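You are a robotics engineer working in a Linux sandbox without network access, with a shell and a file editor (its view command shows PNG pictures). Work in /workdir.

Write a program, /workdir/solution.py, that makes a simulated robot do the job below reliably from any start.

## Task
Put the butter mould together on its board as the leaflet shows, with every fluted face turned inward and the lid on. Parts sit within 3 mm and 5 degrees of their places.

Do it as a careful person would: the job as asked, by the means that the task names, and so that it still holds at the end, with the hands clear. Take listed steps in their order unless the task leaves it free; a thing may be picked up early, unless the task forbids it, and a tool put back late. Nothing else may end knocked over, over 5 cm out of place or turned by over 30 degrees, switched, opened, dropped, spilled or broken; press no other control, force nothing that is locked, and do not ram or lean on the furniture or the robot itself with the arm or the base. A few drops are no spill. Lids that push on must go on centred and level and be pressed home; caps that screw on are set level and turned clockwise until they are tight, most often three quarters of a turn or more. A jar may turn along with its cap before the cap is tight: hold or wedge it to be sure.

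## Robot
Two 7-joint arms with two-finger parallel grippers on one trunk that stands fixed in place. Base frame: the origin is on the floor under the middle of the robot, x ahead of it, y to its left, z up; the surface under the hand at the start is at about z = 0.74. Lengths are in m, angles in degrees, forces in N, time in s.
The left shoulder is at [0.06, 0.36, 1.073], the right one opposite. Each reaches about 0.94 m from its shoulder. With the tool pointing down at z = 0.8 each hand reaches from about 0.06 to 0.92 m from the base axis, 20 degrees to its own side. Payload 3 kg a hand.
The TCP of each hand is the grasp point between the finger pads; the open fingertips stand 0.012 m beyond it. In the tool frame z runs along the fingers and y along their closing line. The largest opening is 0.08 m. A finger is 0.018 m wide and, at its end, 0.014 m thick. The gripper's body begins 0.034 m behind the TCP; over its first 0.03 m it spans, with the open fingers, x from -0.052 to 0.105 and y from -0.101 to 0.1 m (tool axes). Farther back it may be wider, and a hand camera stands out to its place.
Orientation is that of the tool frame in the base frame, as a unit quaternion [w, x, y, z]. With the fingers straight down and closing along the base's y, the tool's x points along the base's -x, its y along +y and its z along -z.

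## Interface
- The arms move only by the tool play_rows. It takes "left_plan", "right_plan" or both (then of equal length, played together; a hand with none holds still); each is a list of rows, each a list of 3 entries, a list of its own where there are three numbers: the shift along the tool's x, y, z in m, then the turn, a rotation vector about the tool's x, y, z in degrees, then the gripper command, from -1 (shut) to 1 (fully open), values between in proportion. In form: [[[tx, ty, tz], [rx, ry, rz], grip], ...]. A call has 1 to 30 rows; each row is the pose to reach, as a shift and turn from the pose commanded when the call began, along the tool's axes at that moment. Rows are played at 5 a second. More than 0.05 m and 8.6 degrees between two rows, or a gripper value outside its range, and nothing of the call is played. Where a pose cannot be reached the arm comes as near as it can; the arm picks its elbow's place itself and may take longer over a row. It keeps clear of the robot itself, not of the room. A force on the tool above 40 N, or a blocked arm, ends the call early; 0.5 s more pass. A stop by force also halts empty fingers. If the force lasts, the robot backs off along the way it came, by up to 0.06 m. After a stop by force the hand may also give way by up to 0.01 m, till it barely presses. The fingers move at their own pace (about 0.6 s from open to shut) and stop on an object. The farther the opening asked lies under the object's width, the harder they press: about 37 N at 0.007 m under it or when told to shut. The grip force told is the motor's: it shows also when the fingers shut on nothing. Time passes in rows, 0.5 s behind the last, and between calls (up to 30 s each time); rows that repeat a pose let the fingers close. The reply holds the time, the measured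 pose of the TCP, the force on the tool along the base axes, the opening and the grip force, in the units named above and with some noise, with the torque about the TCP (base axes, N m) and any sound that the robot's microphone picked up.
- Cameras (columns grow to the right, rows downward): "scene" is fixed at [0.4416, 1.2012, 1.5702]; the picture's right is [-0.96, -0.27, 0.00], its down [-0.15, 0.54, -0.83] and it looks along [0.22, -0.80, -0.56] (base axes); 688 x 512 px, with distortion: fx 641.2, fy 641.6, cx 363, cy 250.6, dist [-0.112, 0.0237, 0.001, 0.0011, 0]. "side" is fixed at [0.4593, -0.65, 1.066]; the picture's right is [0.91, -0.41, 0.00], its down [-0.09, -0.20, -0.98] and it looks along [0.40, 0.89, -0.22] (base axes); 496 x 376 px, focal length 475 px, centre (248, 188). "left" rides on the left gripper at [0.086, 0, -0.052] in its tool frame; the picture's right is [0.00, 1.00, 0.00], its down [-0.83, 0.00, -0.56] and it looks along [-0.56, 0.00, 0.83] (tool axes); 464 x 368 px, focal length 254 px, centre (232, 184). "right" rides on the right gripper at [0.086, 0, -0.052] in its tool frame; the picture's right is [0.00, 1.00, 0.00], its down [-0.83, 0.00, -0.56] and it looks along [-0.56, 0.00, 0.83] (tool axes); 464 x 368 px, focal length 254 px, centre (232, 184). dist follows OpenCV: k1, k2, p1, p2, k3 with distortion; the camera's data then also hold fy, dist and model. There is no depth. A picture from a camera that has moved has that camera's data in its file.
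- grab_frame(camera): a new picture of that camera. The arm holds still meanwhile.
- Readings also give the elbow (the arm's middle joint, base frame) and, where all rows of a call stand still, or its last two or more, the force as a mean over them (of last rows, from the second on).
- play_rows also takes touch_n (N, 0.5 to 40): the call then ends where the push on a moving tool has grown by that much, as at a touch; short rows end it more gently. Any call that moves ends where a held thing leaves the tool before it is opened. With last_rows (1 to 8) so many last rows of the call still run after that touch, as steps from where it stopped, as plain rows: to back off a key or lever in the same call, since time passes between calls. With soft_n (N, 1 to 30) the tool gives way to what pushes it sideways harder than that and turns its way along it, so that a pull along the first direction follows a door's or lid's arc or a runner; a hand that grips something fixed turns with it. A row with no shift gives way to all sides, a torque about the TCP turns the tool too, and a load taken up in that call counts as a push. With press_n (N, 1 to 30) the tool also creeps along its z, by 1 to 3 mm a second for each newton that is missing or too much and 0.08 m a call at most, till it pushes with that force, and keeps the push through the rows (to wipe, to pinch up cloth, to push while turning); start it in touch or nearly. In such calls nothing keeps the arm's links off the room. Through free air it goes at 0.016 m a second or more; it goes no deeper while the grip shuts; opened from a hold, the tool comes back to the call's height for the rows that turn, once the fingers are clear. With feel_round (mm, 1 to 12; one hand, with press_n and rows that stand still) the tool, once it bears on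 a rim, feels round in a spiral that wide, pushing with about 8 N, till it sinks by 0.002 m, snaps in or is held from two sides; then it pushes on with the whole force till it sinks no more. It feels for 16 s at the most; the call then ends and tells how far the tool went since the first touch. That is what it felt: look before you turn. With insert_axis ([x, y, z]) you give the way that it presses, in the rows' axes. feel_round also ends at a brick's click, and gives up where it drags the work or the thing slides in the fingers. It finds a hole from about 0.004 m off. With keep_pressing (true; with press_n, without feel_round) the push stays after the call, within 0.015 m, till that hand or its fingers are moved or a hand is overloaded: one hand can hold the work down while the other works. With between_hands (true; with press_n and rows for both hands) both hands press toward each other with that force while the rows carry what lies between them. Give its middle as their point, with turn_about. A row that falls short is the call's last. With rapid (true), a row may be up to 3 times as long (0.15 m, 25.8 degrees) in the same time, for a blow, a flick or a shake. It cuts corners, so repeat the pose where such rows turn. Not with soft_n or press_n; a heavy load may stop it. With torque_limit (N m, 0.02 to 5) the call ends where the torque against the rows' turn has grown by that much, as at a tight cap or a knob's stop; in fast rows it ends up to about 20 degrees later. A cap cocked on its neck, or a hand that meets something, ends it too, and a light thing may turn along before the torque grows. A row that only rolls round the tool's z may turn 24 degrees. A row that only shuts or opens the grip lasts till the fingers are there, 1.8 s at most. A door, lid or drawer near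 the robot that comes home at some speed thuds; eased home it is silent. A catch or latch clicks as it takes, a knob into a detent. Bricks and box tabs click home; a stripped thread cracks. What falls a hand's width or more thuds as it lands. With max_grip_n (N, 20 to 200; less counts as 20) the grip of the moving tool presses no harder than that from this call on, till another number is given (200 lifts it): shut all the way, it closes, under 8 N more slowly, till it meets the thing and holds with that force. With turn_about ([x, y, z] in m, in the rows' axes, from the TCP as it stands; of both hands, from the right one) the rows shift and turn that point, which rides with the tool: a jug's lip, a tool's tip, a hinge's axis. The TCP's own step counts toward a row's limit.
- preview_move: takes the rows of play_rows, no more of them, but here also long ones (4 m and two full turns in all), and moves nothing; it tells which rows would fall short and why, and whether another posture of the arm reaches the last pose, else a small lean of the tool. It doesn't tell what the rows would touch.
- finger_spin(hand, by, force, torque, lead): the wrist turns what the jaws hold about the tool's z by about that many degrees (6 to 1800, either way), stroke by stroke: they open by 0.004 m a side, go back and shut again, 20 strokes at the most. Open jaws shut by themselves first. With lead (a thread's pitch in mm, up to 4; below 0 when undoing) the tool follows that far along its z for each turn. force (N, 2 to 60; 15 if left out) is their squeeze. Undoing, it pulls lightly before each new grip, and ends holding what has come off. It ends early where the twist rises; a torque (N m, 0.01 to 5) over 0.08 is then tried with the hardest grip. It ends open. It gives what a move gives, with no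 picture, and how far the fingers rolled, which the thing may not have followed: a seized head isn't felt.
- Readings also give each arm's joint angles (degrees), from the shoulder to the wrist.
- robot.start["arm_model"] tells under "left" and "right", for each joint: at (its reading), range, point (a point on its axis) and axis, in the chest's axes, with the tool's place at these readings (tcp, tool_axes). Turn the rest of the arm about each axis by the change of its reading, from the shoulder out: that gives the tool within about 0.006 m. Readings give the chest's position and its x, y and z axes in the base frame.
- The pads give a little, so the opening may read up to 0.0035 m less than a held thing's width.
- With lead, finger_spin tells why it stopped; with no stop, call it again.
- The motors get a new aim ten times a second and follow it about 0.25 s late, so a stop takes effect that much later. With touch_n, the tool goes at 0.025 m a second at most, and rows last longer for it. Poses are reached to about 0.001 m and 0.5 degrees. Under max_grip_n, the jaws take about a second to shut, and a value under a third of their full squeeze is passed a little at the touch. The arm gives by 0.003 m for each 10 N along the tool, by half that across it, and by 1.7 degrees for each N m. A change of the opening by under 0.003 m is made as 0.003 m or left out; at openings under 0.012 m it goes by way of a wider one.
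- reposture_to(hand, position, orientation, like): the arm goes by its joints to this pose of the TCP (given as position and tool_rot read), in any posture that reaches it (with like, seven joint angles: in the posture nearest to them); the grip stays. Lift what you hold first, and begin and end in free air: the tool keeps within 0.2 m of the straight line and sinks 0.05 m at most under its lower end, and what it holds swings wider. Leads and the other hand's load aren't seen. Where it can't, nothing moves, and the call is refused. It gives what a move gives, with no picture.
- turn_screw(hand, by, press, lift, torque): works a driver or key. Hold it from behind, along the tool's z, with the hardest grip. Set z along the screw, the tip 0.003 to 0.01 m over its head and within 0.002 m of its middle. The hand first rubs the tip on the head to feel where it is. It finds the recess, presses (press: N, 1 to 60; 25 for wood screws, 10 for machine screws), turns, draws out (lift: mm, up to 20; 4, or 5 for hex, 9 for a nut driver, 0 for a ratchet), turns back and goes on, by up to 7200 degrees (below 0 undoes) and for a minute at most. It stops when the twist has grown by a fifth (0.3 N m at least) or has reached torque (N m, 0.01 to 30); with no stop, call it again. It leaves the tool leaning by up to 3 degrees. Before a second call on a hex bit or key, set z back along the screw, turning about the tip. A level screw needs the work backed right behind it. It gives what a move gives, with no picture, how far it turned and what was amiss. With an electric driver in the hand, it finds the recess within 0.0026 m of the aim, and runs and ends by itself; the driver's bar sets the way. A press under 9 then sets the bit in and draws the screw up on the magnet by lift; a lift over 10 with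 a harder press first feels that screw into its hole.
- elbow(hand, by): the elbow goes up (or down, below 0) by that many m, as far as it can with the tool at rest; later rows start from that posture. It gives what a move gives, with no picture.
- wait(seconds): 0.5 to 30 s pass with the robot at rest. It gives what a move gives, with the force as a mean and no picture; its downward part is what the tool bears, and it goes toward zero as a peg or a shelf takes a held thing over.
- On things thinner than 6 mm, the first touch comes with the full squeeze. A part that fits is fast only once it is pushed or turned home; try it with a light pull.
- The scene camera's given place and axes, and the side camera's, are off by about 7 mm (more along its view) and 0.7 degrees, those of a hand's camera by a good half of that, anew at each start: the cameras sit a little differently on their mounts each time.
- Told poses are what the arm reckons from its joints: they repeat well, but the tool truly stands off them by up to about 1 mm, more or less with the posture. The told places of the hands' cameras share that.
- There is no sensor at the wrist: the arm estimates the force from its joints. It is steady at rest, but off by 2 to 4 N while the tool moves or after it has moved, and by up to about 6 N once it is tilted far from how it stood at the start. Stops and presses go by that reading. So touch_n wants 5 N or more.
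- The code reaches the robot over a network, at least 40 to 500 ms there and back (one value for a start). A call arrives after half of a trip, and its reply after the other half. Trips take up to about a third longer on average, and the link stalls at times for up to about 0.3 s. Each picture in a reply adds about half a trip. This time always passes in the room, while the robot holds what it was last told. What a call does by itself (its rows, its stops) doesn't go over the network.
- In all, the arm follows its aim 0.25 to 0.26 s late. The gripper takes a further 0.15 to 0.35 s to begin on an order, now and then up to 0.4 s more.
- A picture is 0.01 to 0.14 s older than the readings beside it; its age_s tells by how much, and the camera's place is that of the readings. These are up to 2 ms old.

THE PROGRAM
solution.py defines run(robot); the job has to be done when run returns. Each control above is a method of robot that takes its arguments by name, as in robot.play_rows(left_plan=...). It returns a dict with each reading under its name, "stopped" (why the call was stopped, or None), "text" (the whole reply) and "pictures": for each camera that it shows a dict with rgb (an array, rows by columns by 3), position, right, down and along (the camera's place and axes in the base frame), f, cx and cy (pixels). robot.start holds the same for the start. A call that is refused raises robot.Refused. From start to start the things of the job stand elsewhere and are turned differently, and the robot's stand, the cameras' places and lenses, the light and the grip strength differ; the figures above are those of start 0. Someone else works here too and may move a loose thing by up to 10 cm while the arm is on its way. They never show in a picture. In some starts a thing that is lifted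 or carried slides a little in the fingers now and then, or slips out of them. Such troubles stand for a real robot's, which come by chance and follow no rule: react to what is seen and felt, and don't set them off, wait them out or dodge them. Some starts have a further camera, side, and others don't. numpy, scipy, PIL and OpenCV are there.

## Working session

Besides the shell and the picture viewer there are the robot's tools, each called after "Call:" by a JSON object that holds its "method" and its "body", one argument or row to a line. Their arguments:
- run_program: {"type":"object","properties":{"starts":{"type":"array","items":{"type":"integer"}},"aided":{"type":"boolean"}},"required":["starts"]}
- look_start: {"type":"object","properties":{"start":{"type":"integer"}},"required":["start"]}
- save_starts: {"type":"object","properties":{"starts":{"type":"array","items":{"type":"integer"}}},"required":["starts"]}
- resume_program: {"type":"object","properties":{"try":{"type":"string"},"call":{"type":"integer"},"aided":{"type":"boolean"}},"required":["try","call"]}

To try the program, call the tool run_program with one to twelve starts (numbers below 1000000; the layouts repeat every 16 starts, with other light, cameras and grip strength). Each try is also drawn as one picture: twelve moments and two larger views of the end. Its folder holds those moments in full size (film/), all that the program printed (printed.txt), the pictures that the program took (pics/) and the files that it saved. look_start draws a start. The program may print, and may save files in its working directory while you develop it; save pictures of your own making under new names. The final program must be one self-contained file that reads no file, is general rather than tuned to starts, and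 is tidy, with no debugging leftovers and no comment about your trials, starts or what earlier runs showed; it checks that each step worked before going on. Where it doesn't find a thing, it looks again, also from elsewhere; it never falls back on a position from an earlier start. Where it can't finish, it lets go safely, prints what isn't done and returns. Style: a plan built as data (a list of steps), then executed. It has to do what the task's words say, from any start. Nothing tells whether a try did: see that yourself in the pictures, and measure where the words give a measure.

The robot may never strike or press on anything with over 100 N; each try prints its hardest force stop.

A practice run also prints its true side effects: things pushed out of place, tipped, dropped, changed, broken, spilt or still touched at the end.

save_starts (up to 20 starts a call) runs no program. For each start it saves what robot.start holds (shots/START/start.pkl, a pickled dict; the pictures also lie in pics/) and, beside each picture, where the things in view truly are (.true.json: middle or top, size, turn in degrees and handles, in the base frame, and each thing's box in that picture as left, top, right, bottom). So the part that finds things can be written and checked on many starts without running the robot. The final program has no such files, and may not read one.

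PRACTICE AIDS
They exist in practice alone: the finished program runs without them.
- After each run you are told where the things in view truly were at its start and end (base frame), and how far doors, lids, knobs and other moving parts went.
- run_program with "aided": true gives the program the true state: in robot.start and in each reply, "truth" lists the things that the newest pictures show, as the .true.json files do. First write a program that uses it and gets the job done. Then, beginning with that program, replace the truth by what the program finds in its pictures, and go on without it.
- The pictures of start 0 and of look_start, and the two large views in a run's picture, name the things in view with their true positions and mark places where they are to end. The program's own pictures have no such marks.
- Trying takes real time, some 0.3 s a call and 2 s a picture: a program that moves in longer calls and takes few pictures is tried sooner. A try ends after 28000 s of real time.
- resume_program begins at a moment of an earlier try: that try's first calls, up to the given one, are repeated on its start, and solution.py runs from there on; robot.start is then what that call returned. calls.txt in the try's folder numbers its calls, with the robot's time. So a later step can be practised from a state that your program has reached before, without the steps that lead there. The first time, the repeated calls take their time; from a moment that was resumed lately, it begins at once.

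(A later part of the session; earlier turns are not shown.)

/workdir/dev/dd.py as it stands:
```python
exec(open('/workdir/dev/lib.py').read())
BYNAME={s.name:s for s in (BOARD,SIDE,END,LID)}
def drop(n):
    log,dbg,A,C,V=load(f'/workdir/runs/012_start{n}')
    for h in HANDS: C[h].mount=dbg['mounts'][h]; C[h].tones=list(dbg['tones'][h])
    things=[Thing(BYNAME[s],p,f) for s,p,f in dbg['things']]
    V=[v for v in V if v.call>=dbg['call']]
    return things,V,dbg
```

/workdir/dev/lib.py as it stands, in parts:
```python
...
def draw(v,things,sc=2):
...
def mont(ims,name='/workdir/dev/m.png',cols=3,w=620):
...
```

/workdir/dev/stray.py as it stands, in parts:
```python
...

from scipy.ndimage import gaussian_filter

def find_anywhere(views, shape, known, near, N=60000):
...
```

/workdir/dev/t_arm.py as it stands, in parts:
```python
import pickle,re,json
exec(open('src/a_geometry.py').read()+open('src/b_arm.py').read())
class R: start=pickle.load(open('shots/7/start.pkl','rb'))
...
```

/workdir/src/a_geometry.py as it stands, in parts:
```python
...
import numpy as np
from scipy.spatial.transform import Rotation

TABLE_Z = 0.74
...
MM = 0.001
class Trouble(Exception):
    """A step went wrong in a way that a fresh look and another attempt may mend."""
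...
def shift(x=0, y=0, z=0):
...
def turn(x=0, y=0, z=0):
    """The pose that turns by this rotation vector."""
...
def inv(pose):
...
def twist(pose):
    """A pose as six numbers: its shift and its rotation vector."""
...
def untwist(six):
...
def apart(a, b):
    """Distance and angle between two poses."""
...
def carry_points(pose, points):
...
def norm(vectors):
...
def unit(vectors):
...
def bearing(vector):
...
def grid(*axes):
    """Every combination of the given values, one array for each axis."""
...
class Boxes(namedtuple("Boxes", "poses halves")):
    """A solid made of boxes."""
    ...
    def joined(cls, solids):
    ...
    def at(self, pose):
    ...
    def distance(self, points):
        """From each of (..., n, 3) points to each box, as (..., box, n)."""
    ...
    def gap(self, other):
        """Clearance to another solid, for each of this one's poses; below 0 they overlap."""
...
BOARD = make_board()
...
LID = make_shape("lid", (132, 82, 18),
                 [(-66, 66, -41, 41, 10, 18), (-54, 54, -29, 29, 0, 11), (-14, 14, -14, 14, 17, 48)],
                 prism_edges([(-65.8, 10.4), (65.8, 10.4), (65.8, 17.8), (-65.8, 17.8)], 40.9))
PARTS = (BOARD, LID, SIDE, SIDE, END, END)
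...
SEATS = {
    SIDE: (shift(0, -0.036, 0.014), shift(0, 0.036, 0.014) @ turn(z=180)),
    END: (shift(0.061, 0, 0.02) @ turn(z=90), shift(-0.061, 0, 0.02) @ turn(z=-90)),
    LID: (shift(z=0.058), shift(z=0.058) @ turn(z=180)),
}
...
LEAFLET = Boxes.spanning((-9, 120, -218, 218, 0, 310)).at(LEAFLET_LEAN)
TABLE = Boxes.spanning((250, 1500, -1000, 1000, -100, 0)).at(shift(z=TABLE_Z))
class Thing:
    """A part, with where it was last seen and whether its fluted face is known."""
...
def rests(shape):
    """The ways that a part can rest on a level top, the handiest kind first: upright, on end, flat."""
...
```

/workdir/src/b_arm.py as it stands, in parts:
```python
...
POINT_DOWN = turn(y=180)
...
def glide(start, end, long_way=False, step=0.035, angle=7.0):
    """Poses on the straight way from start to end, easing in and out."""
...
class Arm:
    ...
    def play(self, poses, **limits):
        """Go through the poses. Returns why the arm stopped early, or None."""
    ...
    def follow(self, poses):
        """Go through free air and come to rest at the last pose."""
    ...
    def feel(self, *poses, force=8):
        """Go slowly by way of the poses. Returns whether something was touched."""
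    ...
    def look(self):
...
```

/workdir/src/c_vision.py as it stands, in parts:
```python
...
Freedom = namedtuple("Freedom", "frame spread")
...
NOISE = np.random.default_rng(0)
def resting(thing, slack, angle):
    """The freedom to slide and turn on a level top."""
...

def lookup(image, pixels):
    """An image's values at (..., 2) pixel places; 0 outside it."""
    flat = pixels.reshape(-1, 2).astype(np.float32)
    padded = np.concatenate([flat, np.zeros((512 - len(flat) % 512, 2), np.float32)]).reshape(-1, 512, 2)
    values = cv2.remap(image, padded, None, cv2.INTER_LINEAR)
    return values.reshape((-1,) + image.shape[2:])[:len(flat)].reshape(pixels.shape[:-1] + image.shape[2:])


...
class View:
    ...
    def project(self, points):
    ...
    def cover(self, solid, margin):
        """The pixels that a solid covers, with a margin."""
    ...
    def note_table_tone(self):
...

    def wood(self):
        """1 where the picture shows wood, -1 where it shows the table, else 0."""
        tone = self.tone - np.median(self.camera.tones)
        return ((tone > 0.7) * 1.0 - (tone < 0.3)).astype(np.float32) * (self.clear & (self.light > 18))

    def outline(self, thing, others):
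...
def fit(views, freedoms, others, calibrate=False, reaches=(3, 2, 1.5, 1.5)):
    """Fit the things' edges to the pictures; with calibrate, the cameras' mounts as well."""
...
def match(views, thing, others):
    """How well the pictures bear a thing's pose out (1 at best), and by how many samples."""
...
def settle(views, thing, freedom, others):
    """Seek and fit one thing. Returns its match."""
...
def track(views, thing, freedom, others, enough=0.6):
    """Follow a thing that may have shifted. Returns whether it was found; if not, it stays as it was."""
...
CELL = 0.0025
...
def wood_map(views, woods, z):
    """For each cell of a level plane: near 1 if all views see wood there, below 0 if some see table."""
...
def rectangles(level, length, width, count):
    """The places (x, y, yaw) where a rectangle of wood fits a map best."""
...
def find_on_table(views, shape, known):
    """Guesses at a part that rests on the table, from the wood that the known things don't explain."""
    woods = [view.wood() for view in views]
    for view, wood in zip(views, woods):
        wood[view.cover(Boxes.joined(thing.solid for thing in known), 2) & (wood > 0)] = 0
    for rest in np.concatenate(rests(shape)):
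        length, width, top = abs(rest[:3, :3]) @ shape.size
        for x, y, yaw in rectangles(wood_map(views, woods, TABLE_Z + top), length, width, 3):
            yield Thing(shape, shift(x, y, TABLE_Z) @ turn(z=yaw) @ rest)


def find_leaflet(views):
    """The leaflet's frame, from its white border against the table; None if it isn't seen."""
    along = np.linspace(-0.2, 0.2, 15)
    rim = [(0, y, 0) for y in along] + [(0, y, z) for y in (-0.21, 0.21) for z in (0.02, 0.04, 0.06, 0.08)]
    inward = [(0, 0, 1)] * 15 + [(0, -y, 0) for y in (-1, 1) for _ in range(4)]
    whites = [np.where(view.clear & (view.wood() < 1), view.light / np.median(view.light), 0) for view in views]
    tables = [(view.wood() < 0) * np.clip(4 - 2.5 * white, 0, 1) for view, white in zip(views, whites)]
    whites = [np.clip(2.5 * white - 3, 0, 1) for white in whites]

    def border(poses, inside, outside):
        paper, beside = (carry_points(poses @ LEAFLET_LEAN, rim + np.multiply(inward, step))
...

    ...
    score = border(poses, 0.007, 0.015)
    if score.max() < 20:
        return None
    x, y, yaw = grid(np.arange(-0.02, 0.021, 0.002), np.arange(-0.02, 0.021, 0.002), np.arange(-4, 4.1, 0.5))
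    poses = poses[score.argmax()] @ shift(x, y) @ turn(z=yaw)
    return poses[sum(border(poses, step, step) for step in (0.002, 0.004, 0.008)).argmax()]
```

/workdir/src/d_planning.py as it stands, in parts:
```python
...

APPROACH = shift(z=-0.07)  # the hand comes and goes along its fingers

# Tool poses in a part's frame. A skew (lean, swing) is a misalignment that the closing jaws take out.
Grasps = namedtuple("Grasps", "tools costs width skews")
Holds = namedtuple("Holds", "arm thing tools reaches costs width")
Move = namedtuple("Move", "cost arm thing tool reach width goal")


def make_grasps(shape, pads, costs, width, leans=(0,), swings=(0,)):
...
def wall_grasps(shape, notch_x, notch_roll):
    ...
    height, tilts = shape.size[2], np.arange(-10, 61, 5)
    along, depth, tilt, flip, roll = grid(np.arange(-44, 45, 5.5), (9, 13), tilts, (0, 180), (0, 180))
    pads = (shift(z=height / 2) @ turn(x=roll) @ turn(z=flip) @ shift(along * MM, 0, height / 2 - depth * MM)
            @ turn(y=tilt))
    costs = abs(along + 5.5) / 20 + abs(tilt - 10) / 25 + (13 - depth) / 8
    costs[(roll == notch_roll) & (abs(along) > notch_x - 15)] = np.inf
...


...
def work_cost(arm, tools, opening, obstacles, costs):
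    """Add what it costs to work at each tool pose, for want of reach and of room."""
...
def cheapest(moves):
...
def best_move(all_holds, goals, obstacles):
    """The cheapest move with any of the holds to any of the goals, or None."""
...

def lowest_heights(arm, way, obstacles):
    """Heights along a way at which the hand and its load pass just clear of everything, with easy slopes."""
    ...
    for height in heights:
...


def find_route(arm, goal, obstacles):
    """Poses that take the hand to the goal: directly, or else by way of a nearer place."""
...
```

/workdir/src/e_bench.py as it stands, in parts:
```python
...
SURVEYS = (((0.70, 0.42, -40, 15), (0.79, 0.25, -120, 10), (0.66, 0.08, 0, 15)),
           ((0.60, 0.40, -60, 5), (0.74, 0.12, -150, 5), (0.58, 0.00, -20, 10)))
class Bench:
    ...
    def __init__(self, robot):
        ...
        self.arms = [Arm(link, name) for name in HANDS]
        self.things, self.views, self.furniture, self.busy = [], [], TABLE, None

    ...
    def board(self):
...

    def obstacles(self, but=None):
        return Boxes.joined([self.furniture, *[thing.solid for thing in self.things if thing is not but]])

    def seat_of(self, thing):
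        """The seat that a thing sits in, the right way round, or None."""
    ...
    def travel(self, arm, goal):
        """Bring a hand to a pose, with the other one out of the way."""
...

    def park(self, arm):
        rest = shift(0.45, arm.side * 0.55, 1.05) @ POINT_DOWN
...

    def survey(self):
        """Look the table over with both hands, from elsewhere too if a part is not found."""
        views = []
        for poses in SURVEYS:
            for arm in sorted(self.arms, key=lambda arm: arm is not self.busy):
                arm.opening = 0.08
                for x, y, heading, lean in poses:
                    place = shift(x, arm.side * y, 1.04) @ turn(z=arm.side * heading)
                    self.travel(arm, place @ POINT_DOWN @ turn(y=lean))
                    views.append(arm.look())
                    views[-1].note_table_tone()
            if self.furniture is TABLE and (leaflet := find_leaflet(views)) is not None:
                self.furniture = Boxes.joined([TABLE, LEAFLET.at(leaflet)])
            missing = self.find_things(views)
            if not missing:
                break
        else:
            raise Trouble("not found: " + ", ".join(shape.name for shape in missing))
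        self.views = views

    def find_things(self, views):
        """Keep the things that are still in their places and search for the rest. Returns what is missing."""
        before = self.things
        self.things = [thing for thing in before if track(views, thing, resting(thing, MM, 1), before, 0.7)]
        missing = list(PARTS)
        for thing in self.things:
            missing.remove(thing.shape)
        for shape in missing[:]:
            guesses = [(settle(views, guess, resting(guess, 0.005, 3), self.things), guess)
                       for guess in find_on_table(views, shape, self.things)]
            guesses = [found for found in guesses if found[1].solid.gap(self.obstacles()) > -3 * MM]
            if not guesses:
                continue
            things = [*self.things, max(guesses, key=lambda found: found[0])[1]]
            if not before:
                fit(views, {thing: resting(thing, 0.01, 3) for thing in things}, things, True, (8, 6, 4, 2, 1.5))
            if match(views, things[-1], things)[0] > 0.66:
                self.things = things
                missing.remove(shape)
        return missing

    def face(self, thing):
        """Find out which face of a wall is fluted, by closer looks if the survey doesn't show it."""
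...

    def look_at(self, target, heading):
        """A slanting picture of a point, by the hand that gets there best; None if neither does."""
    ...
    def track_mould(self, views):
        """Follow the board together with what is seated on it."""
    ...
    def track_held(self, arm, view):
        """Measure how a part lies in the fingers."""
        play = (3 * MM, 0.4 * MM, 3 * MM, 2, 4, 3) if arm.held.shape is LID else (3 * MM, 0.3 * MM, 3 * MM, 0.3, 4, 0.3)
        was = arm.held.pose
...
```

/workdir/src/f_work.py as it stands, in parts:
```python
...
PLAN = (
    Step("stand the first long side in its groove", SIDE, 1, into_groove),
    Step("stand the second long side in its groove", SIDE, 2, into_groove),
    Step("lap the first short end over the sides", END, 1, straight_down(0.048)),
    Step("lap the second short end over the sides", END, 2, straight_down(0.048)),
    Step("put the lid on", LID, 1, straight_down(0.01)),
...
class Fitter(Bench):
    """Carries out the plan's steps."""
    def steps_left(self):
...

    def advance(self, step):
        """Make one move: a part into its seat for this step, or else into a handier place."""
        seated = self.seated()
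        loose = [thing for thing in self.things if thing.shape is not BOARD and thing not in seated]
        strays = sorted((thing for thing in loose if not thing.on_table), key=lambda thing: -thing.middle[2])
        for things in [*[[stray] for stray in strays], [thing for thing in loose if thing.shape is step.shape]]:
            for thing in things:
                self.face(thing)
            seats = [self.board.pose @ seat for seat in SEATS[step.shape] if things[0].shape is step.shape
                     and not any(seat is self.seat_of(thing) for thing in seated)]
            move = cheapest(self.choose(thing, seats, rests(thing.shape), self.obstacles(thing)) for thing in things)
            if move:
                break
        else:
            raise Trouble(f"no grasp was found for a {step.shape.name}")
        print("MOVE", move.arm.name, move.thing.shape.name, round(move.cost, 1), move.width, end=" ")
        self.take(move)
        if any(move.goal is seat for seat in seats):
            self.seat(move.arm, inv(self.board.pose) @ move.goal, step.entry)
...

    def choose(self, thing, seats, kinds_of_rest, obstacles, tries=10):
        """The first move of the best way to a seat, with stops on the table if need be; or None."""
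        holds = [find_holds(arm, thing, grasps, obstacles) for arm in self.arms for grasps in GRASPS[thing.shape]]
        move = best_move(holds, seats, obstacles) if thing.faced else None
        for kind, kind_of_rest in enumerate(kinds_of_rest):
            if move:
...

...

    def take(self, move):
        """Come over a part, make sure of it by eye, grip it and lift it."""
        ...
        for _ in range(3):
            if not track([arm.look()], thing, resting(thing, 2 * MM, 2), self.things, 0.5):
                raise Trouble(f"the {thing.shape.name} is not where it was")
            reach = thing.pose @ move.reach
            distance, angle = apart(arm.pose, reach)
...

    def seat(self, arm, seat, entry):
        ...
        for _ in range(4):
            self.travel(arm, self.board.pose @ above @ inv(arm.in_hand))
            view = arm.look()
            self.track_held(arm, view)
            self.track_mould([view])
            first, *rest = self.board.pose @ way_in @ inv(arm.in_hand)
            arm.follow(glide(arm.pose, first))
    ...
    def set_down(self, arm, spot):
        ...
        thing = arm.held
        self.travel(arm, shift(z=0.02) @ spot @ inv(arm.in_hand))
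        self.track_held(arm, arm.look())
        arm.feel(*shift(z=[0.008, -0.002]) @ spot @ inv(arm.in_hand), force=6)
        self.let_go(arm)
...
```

```bash
cd /workdir && cp -r src /tmp/src_before && python3 - <<'EOF'
import re
def sub(path, old, new, count=1):
    s=open(path).read()
    assert s.count(old)>=1, (path, old)
    open(path,'w').write(s.replace(old,new,count))

# geometry
sub('src/a_geometry.py','from scipy.spatial.transform import Rotation','from scipy.ndimage import gaussian_filter\nfrom scipy.spatial.transform import Rotation')

# vision
sub('src/c_vision.py','''    def wood(self):
        """1 where the picture shows wood, -1 where it shows the table, else 0."""
        tone = self.tone - np.median(self.camera.tones)
        return ((tone > 0.7) * 1.0 - (tone < 0.3)).astype(np.float32) * (self.clear & (self.light > 18))
''','''    def wood(self, known=()):
        """1 where the picture shows wood that the known things don't explain, -1 where it shows the table."""
        tone = self.tone - np.median(self.camera.tones)
        wood = (tone > 0.7) & ~self.cover(Boxes.joined(thing.solid for thing in known), 2)
        return (wood * 1.0 - (tone < 0.3)).astype(np.float32) * (self.clear & (self.light > 18))

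    def unknown_edges(self, known):
        """The edges that the known things don't explain, as complex numbers of twice their normal's angle."""
        smooth = cv2.GaussianBlur(self.channels, (0, 0), 0.8)
        edges = ((cv2.Sobel(smooth, -1, 1, 0) + 1j * cv2.Sobel(smooth, -1, 0, 1)) ** 2).sum(2) / 16
        strongest = np.sqrt(cv2.dilate(abs(edges), np.ones((5, 5)))) + 1e-3
        unknown = self.clear.astype(np.uint8)
        for outline in (self.outline(thing, known) for thing in known):
            reach = 3 * MM * self.focal / norm(outline.points - self.pose[:3, 3])
            runs = unit(outline.normals)[:, ::-1] * (1, -1) * reach[:, None]
            dashes = np.stack([outline.pixels - runs, outline.pixels + runs], 1)
            cv2.polylines(unknown, dashes.round().astype(np.int32), False, 0, 4)
        return edges / strongest ** 2 * np.clip((strongest - 4) / 12, 0, 1) * unknown
''')
sub('src/c_vision.py','''    woods = [view.wood() for view in views]
    for view, wood in zip(views, woods):
        wood[view.cover(Boxes.joined(thing.solid for thing in known), 2) & (wood > 0)] = 0
    for rest in np.concatenate(rests(shape)):
        length, width, top = abs(rest[:3, :3]) @ shape.size
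        for x, y, yaw in rectangles(wood_map(views, woods, TABLE_Z + top), length, width, 3):
            yield Thing(shape, shift(x, y, TABLE_Z) @ turn(z=yaw) @ rest)
''','''    woods = [view.wood(known) for view in views]
    for rest in np.concatenate(rests(shape)):
        length, width, top = abs(rest[:3, :3]) @ shape.size
        for x, y, yaw in rectangles(wood_map(views, woods, TABLE_Z + top), length, width, 3):
            guess = Thing(shape, shift(x, y, TABLE_Z) @ turn(z=yaw) @ rest)
            settle(views, guess, resting(guess, 0.005, 3), known)
            yield guess


def edge_field(views, cells, known):
    """For each cell a matrix M: d M d tells how well the pictures agree on an unknown edge along d there."""
    field, same = np.zeros(cells.shape + (3,), np.float32), np.eye(3, dtype=np.float32)
    for view in views:
        edges, wood, pixels = view.unknown_edges(known), view.wood(known), view.project(cells)
        wood = np.where(cv2.dilate(wood, np.ones((5, 5))) < 0, -1, 0.3 * np.maximum(wood, 0))
        cos, sin, wood = np.split(lookup(np.dstack([edges.real, edges.imag, wood]).astype(np.float32), pixels), 3, -1)
        slants, axes = (pixels - view.centre) / view.focal, view.pose[:3, :3].T
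        right, down = (unit(axes[i] - slants[..., [i]] * axes[2]).astype(np.float32) for i in range(2))
        field -= right[..., None] * (cos * right + sin * down)[..., None, :]
        field -= down[..., None] * (sin * right - cos * down)[..., None, :]
        field += wood[..., None] * same
    for pose, half in zip(*Boxes.joined([TABLE, *[thing.solid for thing in known]])):
        field[(abs(carry_points(inv(pose), cells)) < half - CELL).all(-1)] = -1.5 * same
    return field


def find_anywhere(views, shape, known, near, count=60000):
    """Guesses at a part in any pose near a point: random poses climb toward the unknown edges."""
    corner = np.array([near[0] - 0.18, near[1] - 0.18, TABLE_Z - 0.01])
    field = edge_field(views, corner + CELL * np.moveaxis(np.indices((144, 144, 60), np.float32), 0, -1), known)
    middle = shift(z=(shape.edges.points[:, 2].min() + shape.edges.points[:, 2].max()) / 2)

    def score(poses, field, every):
        points = carry_points(poses @ inv(middle), shape.edges.points[::every])
        cells = np.moveaxis(np.round((points - corner) / CELL).astype(int), -1, 0)
        matrices = field.reshape(-1, 3, 3)[np.ravel_multi_index(cells, field.shape[:3], mode="clip")]
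        along = (shape.edges.along[::every] @ np.swapaxes(poses[:, :3, :3], 1, 2)).astype(np.float32)
        return np.einsum("npi,npij,npj->n", along, matrices, along)

    x, y = NOISE.normal(near[:2], 0.05, (count, 2)).T
    poses = (shift(x, y, TABLE_Z + NOISE.uniform(0.005, 0.1, count)) @ turn(z=NOISE.uniform(0, 360, count))
             @ turn(*NOISE.normal(size=(2, count)) * NOISE.choice((5, 15, 40), count))
             @ turn(x=NOISE.choice((0, 90), count)))
    for blur, kept, rounds, every in ((5, 3000, 40, 5), (2.5, 600, 60, 3), (1.2, 120, 120, 2)):
        blurred = gaussian_filter(field, [blur * MM / CELL] * 3 + [0, 0])
        poses = poses[np.argsort(-score(poses, blurred, every))[:kept]]
        scores = score(poses, blurred, every)
        for _ in range(rounds):
            steps = NOISE.normal(0, 2 * blur, (kept, 6)) * (NOISE.random((kept, 6)) < 0.35) * [MM, MM, MM, 1, 1, 1]
            tried = poses @ untwist(steps)
            tried_scores = score(tried, blurred, every)
            poses[tried_scores > scores], scores = tried[tried_scores > scores], np.maximum(scores, tried_scores)
    poses = poses[np.argsort(-scores)]
    distinct = ~np.tril(norm(poses[:, None, :3, 3] - poses[:, :3, 3]) < 3 * MM, -1).any(1)
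    for pose, flip in product(poses[distinct][:8], turn(x=[0, 180])):
        guess = Thing(shape, pose @ flip @ inv(middle))
        fit(views, {guess: tumbling(guess, 3 * MM, 3)}, known, reaches=(5, 3, 2, 1.5))
        if shape is not LID or guess.pose[2, 2] > 0:
            yield guess
''')
sub('src/c_vision.py','''def lookup(image, pixels):''','''def tumbling(thing, slack, angle):
    """The freedom to shift and turn every way."""
    return Freedom(shift(*thing.middle), np.repeat([slack, angle], 3))


def lookup(image, pixels):''')

# planning: deeper face grasps
sub('src/d_planning.py','(9, 13), tilts','(10, 16, 23), tilts')
sub('src/d_planning.py','(13 - depth) / 8','(23 - depth) / 5')

# bench
s=open('src/e_bench.py').read()
a=s.index('    def survey(self):'); b=s.index('    def face(self, thing):')
s=s[:a]+'''    def survey(self):
        """Look the table over; closer and from elsewhere too, if a part is not found."""
        self.views = []
        for poses, enough in zip(SURVEYS, (0.66, 0.52)):
            self.sweep(poses)
            if self.furniture is TABLE and (leaflet := find_leaflet(self.views)) is not None:
                self.furniture = Boxes.joined([TABLE, LEAFLET.at(leaflet)])
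            for thing in sorted(self.things, key=lambda thing: (thing.shape is not BOARD, self.certainty(thing))):
                self.find_again(thing)
            missing = self.find_new()
            doubtful = [thing for thing in self.things if self.certainty(thing) < enough]
            if not missing and not doubtful:
                return
            for thing, heading in product(doubtful[:2], (0, 120, -120)):
                self.views += filter(None, [self.look_at(thing.middle, heading)])
        raise Trouble("not found: " + ", ".join(shape.name for shape in missing + [t.shape for t in doubtful]))

    def sweep(self, poses):
        for arm in sorted(self.arms, key=lambda arm: arm is not self.busy):
            arm.opening = 0.08
            for x, y, heading, lean in poses:
                place = shift(x, arm.side * y, 1.04) @ turn(z=arm.side * heading)
                self.travel(arm, place @ POINT_DOWN @ turn(y=lean))
                self.views.append(arm.look())
                self.views[-1].note_table_tone()

    def certainty(self, thing):
        return match(self.views, thing, self.things)[0]

    def best_guess(self, guesses, known):
        """The guess that the pictures bear out best, of those that the known things leave room for."""
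        solid = Boxes.joined([self.furniture, *[thing.solid for thing in known]])
        rated = [(match(self.views, guess, known)[0] + 20 * min(guess.solid.gap(solid) + 3 * MM, 0), guess)
                 for guess in guesses]
        return max(rated, key=lambda found: found[0], default=(-np.inf, None))

    def find_new(self):
        """Search the table for the parts not seen yet, and learn the cameras' mounts. Returns what is missing."""
        missing = list(PARTS)
        for thing in self.things:
            missing.remove(thing.shape)
        for shape in missing[:]:
            if guess := self.best_guess(find_on_table(self.views, shape, self.things), self.things)[1]:
                things = [*self.things, guess]
                fit(self.views, {thing: resting(thing, 0.01, 3) for thing in things}, things, True, (8, 6, 4, 2, 1.5))
                if match(self.views, guess, things)[0] > 0.66:
                    self.things = things
                    missing.remove(shape)
        return missing

    def find_again(self, thing):
        """Follow a known thing, or search for it if it has left its place. The board takes its load along."""
        before, leeway = thing.pose, resting if thing.on_table else tumbling
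        load = [other for other in self.things if thing.shape is BOARD and not other.on_table]
        track(self.views, thing, leeway(thing, MM, 1), self.things, 0.5)
        if self.certainty(thing) < 0.75:
            known = [other for other in self.things if other is not thing and self.certainty(other) > 0.25]
            guesses = [*find_on_table(self.views, thing.shape, known)]
            if thing.shape is not BOARD:
                guesses += find_anywhere(self.views, thing.shape, known, thing.middle)
            quality, guess = self.best_guess(guesses, known)
            if quality > max(self.certainty(thing) + 0.08, 0.4):
                thing.pose, thing.faced = guess.pose, guess.faced
        if thing.shape is BOARD and apart(before, thing.pose)[1] > 90:
            thing.pose = thing.pose @ turn(z=180)
        for other in load:
            other.pose = thing.pose @ inv(before) @ other.pose

'''+s[b:]
s=s.replace('''    def park(self, arm):''','''    def carry(self, arm, pose):
        """Bring the held part to a pose, with a look at it before it passes over anything. Returns the last look."""
        for _ in range(8):
            route = find_route(arm, pose @ inv(arm.in_hand), self.obstacles(arm.held))
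            sagged = arm.held.shape.solid.at(shift(z=-0.025) @ route @ arm.in_hand)
            over = [(sagged.gap(thing.solid) < 4 * MM).argmax() for thing in self.things if thing is not arm.held]
            leg = min([rows for rows in over if 2 < rows < len(route) - 2], default=len(route))
            arm.follow(route[:leg])
            view = arm.look()
            self.track_held(arm, view)
            if norm(arm.held.pose[:3, 3] - pose[:3, 3]) < 6 * MM and leg == len(route):
                return view
        raise Trouble(f"the {arm.held.shape.name} could not be brought to its place")

    def park(self, arm):''')
s=s.replace('(3 * MM, 0.3 * MM, 3 * MM, 0.3, 4, 0.3)','(3 * MM, 0.3 * MM, 4 * MM, 0.3, 4, 0.3)')
open('src/e_bench.py','w').write(s)

sub('src/f_work.py','''            self.travel(arm, self.board.pose @ above @ inv(arm.in_hand))
            view = arm.look()
            self.track_held(arm, view)
            self.track_mould([view])
''','''            self.track_mould([self.carry(arm, self.board.pose @ above)])
''')
sub('src/f_work.py','''        self.travel(arm, shift(z=0.02) @ spot @ inv(arm.in_hand))
        self.track_held(arm, arm.look())
''','''        self.carry(arm, shift(z=0.02) @ spot)
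''')
sub('src/f_work.py','''        seated = self.seated()
        loose =''','''        due = [earlier.shape for earlier in PLAN[:PLAN.index(step) + 1]]
        seated = [thing for thing in self.seated() if thing.shape in due]
        loose =''')
sub('src/f_work.py','''            seats = [self.board.pose @ seat for seat in SEATS[step.shape] if things[0].shape is step.shape
                     and not any(seat is self.seat_of(thing) for thing in seated)]
''','''            blocking = Boxes.joined(thing.solid for thing in strays if thing not in things)
            seats = [self.board.pose @ seat for seat in SEATS[step.shape] if things[0].shape is step.shape
                     and not any(seat is self.seat_of(thing) for thing in seated)]
            seats = [seat for seat in seats if step.shape.solid.at(shift(z=[0, 0.03]) @ seat).gap(blocking).min() > 4 * MM]
''')
EOF
cat > dev/t_rec.py <<'EOF'
exec(open('/workdir/dev/dd.py').read())
for n in [int(a) for a in sys.argv[1:]]:
    things,V,dbg=drop(n)
    log,_=pickle.load(open(f'/workdir/runs/012_start{n}/log.pkl','rb'))
    class R: start=log[0][2]
    F=Fitter(R); F.things=things; F.furniture=Boxes(*dbg['furniture']); F.views=V[:int(os.environ.get('NV',6))]
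    t0=time.time(); old=[t.pose for t in things]
    for thing in sorted(F.things, key=lambda thing: (thing.shape is not BOARD, F.certainty(thing))): F.find_again(thing)
    print(n,round(time.time()-t0),[f"{t.shape.name[:5]} {F.certainty(t):.2f}/{apart(p,t.pose)[0]*1e3:.0f}{'S' if F.seat_of(t) is not None else ''}{'' if t.faced else '?'}" for t,p in zip(things,old)])
    def stop(move): raise StopIteration
    F.take=stop; F.look_at=lambda *a:None; t0=time.time()
    try: F.advance(F.steps_left()[0])
    except StopIteration: print(round(time.time()-t0),'s')
    except Trouble as t: print(t,round(time.time()-t0),'s')
    pickle.dump([(t.shape.name,t.pose,t.faced) for t in things],open(f'/tmp/found{n}.pkl','wb'))
EOF
OMP_NUM_THREADS=1 python3 dev/t_rec.py 16 17 18 19 20 21 > /tmp/a.txt 2>&1 & OMP_NUM_THREADS=1 python3 dev/t_rec.py 22 24 25 26 27; wait; cat /tmp/a.txt
```

```text
22 11 ['board 0.76/0', 'lid 0.97/0', 'long  0.91/68?', 'long  0.92/0S', 'short 0.97/0?', 'short 0.95/0?']
MOVE right long side 22.4 0.054 6 s
24 10 ['board 0.88/1', 'lid 0.91/0', 'long  0.84/1S', 'long  0.86/108?', 'short 0.94/0?', 'short 0.91/1?']
no grasp was found for a long side 3 s
25 9 ['board 0.66/1', 'lid 0.99/0', 'long  0.88/1S', 'long  0.91/1S', 'short 0.95/0', 'short 0.92/94?']
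MOVE left short end 0.0 0.012 1 s
26 9 ['board 0.95/0', 'lid 0.90/0', 'long  0.89/31?', 'long  0.91/0', 'short 0.91/0?', 'short 0.94/0?']
MOVE left long side 0.0 0.012 1 s
27 16 ['board 0.77/1', 'lid 0.71/0', 'long  0.86/1S', 'long  0.92/1', 'short 0.51/37?', 'short 0.96/0']
MOVE left short end 15.4 0.012 1 s
16 15 ['board 0.78/1', 'lid 0.97/27', 'long  0.86/0S', 'long  0.73/0S', 'short 0.85/0S', 'short 0.75/1S']
MOVE left lid 0.0 0.028 0 s
17 10 ['board 0.83/0', 'lid 0.98/0', 'long  0.87/97?', 'long  0.92/1S', 'short 0.97/0?', 'short 0.98/0?']
no grasp was found for a long side 3 s
18 10 ['board 0.78/2', 'lid 0.98/0', 'long  0.91/1S', 'long  0.89/1S', 'short 0.83/173?', 'short 0.89/1S']
no grasp was found for a short end 3 s
19 11 ['board 0.88/1', 'lid 0.93/0', 'long  0.88/1S', 'long  0.81/31?', 'short 0.95/0?', 'short 0.93/0?']
MOVE right long side 3.4 0.012 1 s
20 10 ['board 0.73/1', 'lid 0.90/0', 'long  0.90/1S', 'long  0.88/1S', 'short 0.91/108?', 'short 0.93/0']
MOVE right short end 1.0 0.012 2 s
21 11 ['board 0.72/1', 'lid 0.93/0', 'long  0.87/1S', 'long  0.82/14?', 'short 0.96/0?', 'short 0.97/0?']
MOVE right long side 26.5 0.054 6 s
```

```bash
cd /workdir && cat > dev/x.py <<'EOF'
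exec(open('/workdir/dev/dd.py').read())
ims=[]
for n in (17,24,18):
    _,V,dbg=drop(n); things=[Thing(BYNAME[s],p,f) for s,p,f in pickle.load(open(f'/tmp/found{n}.pkl','rb'))]
    ims+=[draw(v,things) for v in (V[2],V[5],V[-3])]
mont(ims,cols=3,w=560)
EOF
OMP_NUM_THREADS=1 python3 dev/x.py
```

```text
(no output)
```

View /workdir/dev/m.png

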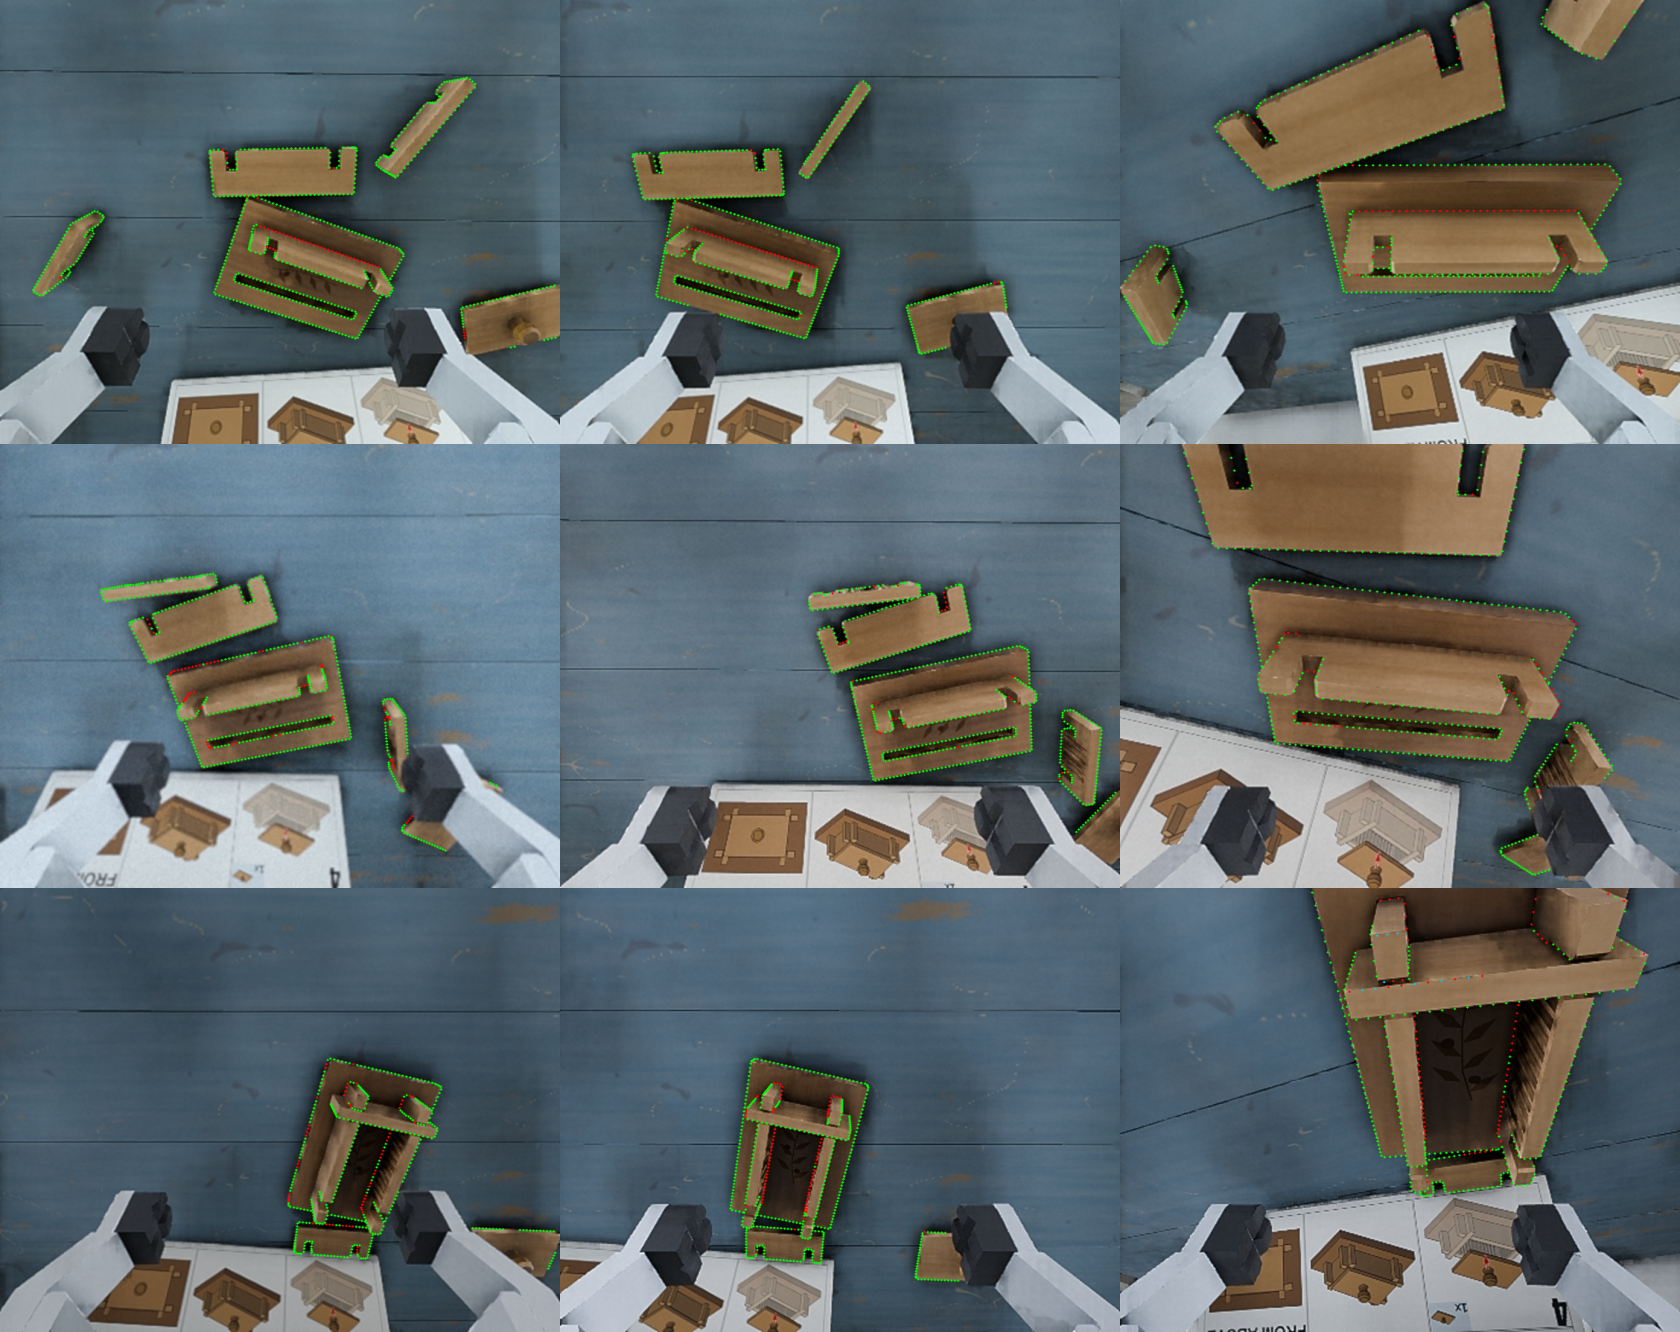

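```bash
cd /workdir && cat > dev/ed.py <<'EOF'
def sub(path, old, new, count=1):
    s=open('/workdir/src/'+path).read()
    assert s.count(old)>=1, (path, old)
    open('/workdir/src/'+path,'w').write(s.replace(old,new,count))
def between(path, a, b, new):
    s=open('/workdir/src/'+path).read()
    i=s.index(a); j=s.index(b,i) if b else len(s)
    open('/workdir/src/'+path,'w').write(s[:i]+new+s[j:])
EOF
python3 - <<'EOF'
exec(open('/workdir/dev/ed.py').read())
sub('e_bench.py','self.things, self.views, self.furniture, self.busy = [], [], TABLE, None','self.things, self.views, self.leaflet, self.busy = [], [], [], None')
sub('e_bench.py','''    def obstacles(self, but=None):
        return Boxes.joined([self.furniture, *[thing.solid for thing in self.things if thing is not but]])
''','''    def clutter(self, *but):
        """What stands on the table, but for the things given."""
        return Boxes.joined([*self.leaflet, *[thing.solid for thing in self.things if thing not in but]])

    def obstacles(self, *but):
        return Boxes.joined([TABLE, self.clutter(*but)])
''')
sub('e_bench.py','''            if self.furniture is TABLE and (leaflet := find_leaflet(self.views)) is not None:
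                self.furniture = Boxes.joined([TABLE, LEAFLET.at(leaflet)])
            for thing in sorted(self.things, key=lambda thing: (thing.shape is not BOARD, self.certainty(thing))):
''','''            self.leaflet = self.leaflet or find_leaflet(self.views)
            for thing in sorted(self.things, key=lambda thing: (thing.shape is not BOARD, self.certainty(thing))) * 2:
''')
sub('e_bench.py','Boxes.joined([self.furniture, *[thing.solid for thing in known]])','Boxes.joined([TABLE, *[thing.solid for thing in known]])')
sub('c_vision.py','''"""The leaflet's frame, from its white border against the table; None if it isn't seen."""''','''"""The leaflet's solid in a list, found by its white border against the table; none if it isn't seen."""''')
sub('c_vision.py','''    if score.max() < 20:
        return None''','''    if score.max() < 20:
        return []''')
sub('c_vision.py','return poses[sum(border(poses, step, step) for step in (0.002, 0.004, 0.008)).argmax()]','return [LEAFLET.at(poses[sum(border(poses, step, step) for step in (0.002, 0.004, 0.008)).argmax()])]')

sub('d_planning.py','''def lowest_heights(''','''def slides(thing, clutter, around):
    """Free ways for a thing to slide, as level motions; first those that end with most room, well in reach."""
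    along = bearing(thing.pose[:3, 0])
    upright = abs(thing.pose[2, 1]) < 0.5 and thing.shape is not LID
    heading, length, swing = grid(along + np.arange(0, 360, 180 if upright else 15),
                                  (0.02, 0.04, 0.06, 0.09, 0.12, 0.16, 0.2), [0] if upright else (0, 30, -30))
    share, middle = np.linspace(0, 1, 21), shift(*thing.middle)
    x, y = (np.outer(length * way(np.radians(heading)), share) for way in (np.cos, np.sin))
    ways = shift(x, y) @ middle @ turn(z=np.outer(swing, share ** 2)) @ inv(middle)
    gaps = thing.shape.solid.at(shift(z=0.008) @ ways @ thing.pose).gap(clutter)
    free = gaps.min(1) > min(gaps[0, 0], 4 * MM) - 0.5 * MM
    ends = ways[:, -1] @ thing.pose
    spine = carry_points(ends, thing.shape.size * [(-0.4, 0, 0.5), (0, 0, 0.5), (0.4, 0, 0.5)])
    room = np.minimum(around.distance(spine).min(1), 0.14).mean(1)
    remote = norm(np.maximum(abs(spine[:, 1, :2] - (0.62, 0)) - (0.12, 0.35), 0))
    cost = 0.5 * remote + 0.1 * length + abs(swing) / 5000 - room
    return ways[free][np.argsort(cost[free])]


def find_drag(arms, thing, way, obstacles):
    """The cheapest way to drag a thing along under the fingertips: cost, arm and tool poses; or None."""
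    offset, flip, tilt = grid((0, 0.025, -0.025), (90, -90), (0, 15, -15, 30, 45))
    top = abs(thing.pose[2, 1:3]) @ thing.shape.size[1:] / 2
    tips = (shift(*(thing.middle + offset[:, None] * thing.pose[:3, 0] + (0, 0, top)).T)
            @ turn(z=bearing(thing.pose[:3, 0]) + flip) @ POINT_DOWN @ turn(y=tilt))
    tools = way[:, None] @ shift(z=0.009 * np.sin(np.radians(abs(tilt)))) @ tips @ shift(z=-0.012)
    drags = []
    for arm in arms:
        costs = abs(offset) / 0.025 + abs(tilt) / 15
        for stage in tools[::4]:
            costs = work_cost(arm, stage, DRAG_OPENING, obstacles, costs)
        if np.isfinite(costs).any():
            drags.append(Drag(costs.min(), arm, thing, tools[:, costs.argmin()]))
    return cheapest(drags)


def lowest_heights(''')
sub('d_planning.py','''Move = namedtuple("Move", "cost arm thing tool reach width goal")
''','''Move = namedtuple("Move", "cost arm thing tool reach width goal")
Drag = namedtuple("Drag", "cost arm thing tools")
''')
sub('d_planning.py','''APPROACH = shift(z=-0.07)  # the hand comes and goes along its fingers
''','''APPROACH = shift(z=-0.07)  # the hand comes and goes along its fingers
DRAG_OPENING = 0.03
''')
between('f_work.py','    def advance(self, step):','        print("MOVE"','''    def advance(self, step):
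        """Make one move: a part into its seat for this step, or else into a handier place."""
        due = [earlier.shape for earlier in PLAN[:PLAN.index(step) + 1]]
        seated = [thing for thing in self.seated() if thing.shape in due]
        loose = [thing for thing in self.things if thing.shape is not BOARD and thing not in seated]
        strays = sorted((thing for thing in loose if not thing.on_table), key=lambda thing: -thing.middle[2])
        things = strays or [thing for thing in loose if thing.shape is step.shape]
        seats = {thing: self.open_seats(thing) if thing.shape is step.shape else [] for thing in things}
        for thing in things:
            self.face(thing)
        moves = (self.choose(thing, seats[thing], rests(thing.shape), self.obstacles(thing)) for thing in things)
        move = next(filter(None, moves), None) if strays else cheapest(moves)
        if not move:
            return self.drag(self.choose_drag(things[0], seats[things[0]]))
''')
sub('f_work.py','if any(move.goal is seat for seat in seats):','if any(move.goal is seat for seat in seats[move.thing]):')
sub('f_work.py','''    def choose(self, thing''','''    def open_seats(self, thing):
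        """The seats for a thing that no other part takes up or lies across."""
        taken = [self.seat_of(other) for other in self.seated() if other is not thing]
        blocking = self.clutter(thing, self.board, *self.seated())
        seats = [self.board.pose @ seat for seat in SEATS[thing.shape] if not any(seat is other for other in taken)]
        return [seat for seat in seats if thing.shape.solid.at(shift(z=[0, 0.04]) @ seat).gap(blocking).min() > 4 * MM]

    def choose(self, thing''')
sub('f_work.py','''        move = best_move(holds, seats, obstacles) if thing.faced else None
''','''        if not any(len(hold.tools) for hold in holds):
            return None
        move = best_move(holds, seats, obstacles) if thing.faced else None
''')
sub('f_work.py','''    def take(self, move):''','''    def choose_drag(self, thing, seats):
        """A drag after which a thing can be gripped, or else the one that gains it the most room."""
        obstacles, support = self.obstacles(thing), [] if thing.on_table else [self.board]
        ways = slides(thing, self.clutter(thing), self.clutter(thing, *support))
        aboard = [self.board.solid.distance(carry_points(way[-1], thing.middle[None]) * (1, 1, 0)
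                                            + (0, 0, TABLE_Z)).min() == 0 for way in ways]
        for way in (ways[aboard] if support else ways)[:12]:
            drag, slid = find_drag(self.arms, thing, way, obstacles), Thing(thing.shape, way[-1] @ thing.pose, True)
            if drag and self.choose(slid, seats, rests(thing.shape), obstacles, 2):
                return drag
        for way in ways:
            if drag := find_drag(self.arms, thing, way, obstacles):
                return drag
        raise Trouble(f"no way was found to get at the {thing.shape.name}")

    def drag(self, drag):
        """Slide a part along under the fingertips, and see where it has got to."""
        _, arm, thing, tools = drag
        print("DRAG", arm.name, thing.shape.name, (tools[-1] - tools[0])[:3, 3].round(3), tools[0][:3, 2].round(2))
        arm.opening = DRAG_OPENING
        self.travel(arm, tools[0] @ APPROACH)
        self.confirm(arm, thing)
        arm.follow(glide(arm.pose, shift(z=0.015) @ tools[0]))
        if not arm.feel(shift(z=-0.02) @ tools[0], force=6):
            raise Trouble(f"the {thing.shape.name} was not felt")
        start = arm.pose
        arm.play(tools[1:] @ inv(tools[0]) @ start, press_n=9, insert_axis=(-start[2, :3]).tolist())
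        thing.pose = shift(z=start[2, 3] - arm.pose[2, 3]) @ arm.pose @ inv(start) @ thing.pose
        arm.follow(glide(arm.pose, shift(z=0.015) @ arm.pose @ APPROACH))
        was = thing.pose
        self.confirm(arm, thing)
        print("DRAGGED", twist(inv(was) @ thing.pose).round(3))

    def confirm(self, arm, thing):
        if not track([arm.look()], thing, resting(thing, 2 * MM, 2), self.things, 0.5):
            raise Trouble(f"the {thing.shape.name} is not where it was")

    def take(self, move):''')
sub('f_work.py','''            if not track([arm.look()], thing, resting(thing, 2 * MM, 2), self.things, 0.5):
                raise Trouble(f"the {thing.shape.name} is not where it was")
            reach =''','''            self.confirm(arm, thing)
            reach =''')
EOF
cat > dev/t_rec.py <<'EOF'
exec(open('/workdir/dev/dd.py').read())
for n in [int(a) for a in sys.argv[1:]]:
    things,V,dbg=drop(n)
    log,_=pickle.load(open(f'/workdir/runs/012_start{n}/log.pkl','rb'))
    class R: start=log[0][2]
    F=Fitter(R); F.things=things; F.leaflet=[Boxes(dbg['furniture'][0][1:],dbg['furniture'][1][1:])]; F.views=V[:int(os.environ.get('NV',6))]
    t0=time.time(); old=[t.pose for t in things]
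    for thing in sorted(F.things, key=lambda thing: (thing.shape is not BOARD, F.certainty(thing)))*2: F.find_again(thing)
    print(n,round(time.time()-t0),[f"{t.shape.name[:5]} {F.certainty(t):.2f}/{apart(p,t.pose)[0]*1e3:.0f}{'S' if F.seat_of(t) is not None else ''}{'' if t.faced else '?'}" for t,p in zip(things,old)])
    def stop(move): raise StopIteration
    def drag(d): print('DRAG',d.arm.name,round(d.cost,1),d.tools[0][:3,3],(d.tools[-1]-d.tools[0])[:3,3],d.tools[0][:3,2],round(time.time()-t0)); d.thing.pose=d.tools[-1]@inv(d.tools[0])@d.thing.pose
    F.take=stop; F.look_at=lambda *a:None; F.drag=drag; t0=time.time()
    try:
        for _ in range(4): F.advance(F.steps_left()[0])
    except StopIteration: print(round(time.time()-t0),'s')
    except Trouble as t: print(t,round(time.time()-t0),'s')
EOF
OMP_NUM_THREADS=1 python3 dev/t_rec.py 17 18 > /tmp/a.txt 2>&1 & OMP_NUM_THREADS=1 python3 dev/t_rec.py 24 27; wait; cat /tmp/a.txt
```

```text
24 11 ['board 0.88/2', 'lid 0.91/0', 'long  0.86/2S', 'long  0.86/108?', 'short 0.94/0?', 'short 0.91/1?']
DRAG right 0.0 [ 0.668 -0.018  0.764] [ 0.064 -0.19   0.   ] [ 0.  0. -1.] 4
MOVE right long side 30.7 0.054 11 s
27 21 ['board 0.78/1', 'lid 0.71/0', 'long  0.88/1S', 'long  0.93/1', 'short 0.95/34?', 'short 0.95/0']
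MOVE left short end 15.6 0.012 1 s
17 10 ['board 0.84/0', 'lid 0.98/0', 'long  0.87/97?', 'long  0.91/1S', 'short 0.97/0?', 'short 0.98/0?']
DRAG left 0.1 [ 0.659 -0.073  0.764] [-0.102 -0.063  0.   ] [ 0.  0. -1.] 4
MOVE right long side 29.1 0.054 15 s
18 11 ['board 0.78/2', 'lid 0.99/0', 'long  0.91/1S', 'long  0.89/1S', 'short 0.83/173?', 'short 0.89/1S']
no way was found to get at the short end 3 s
```

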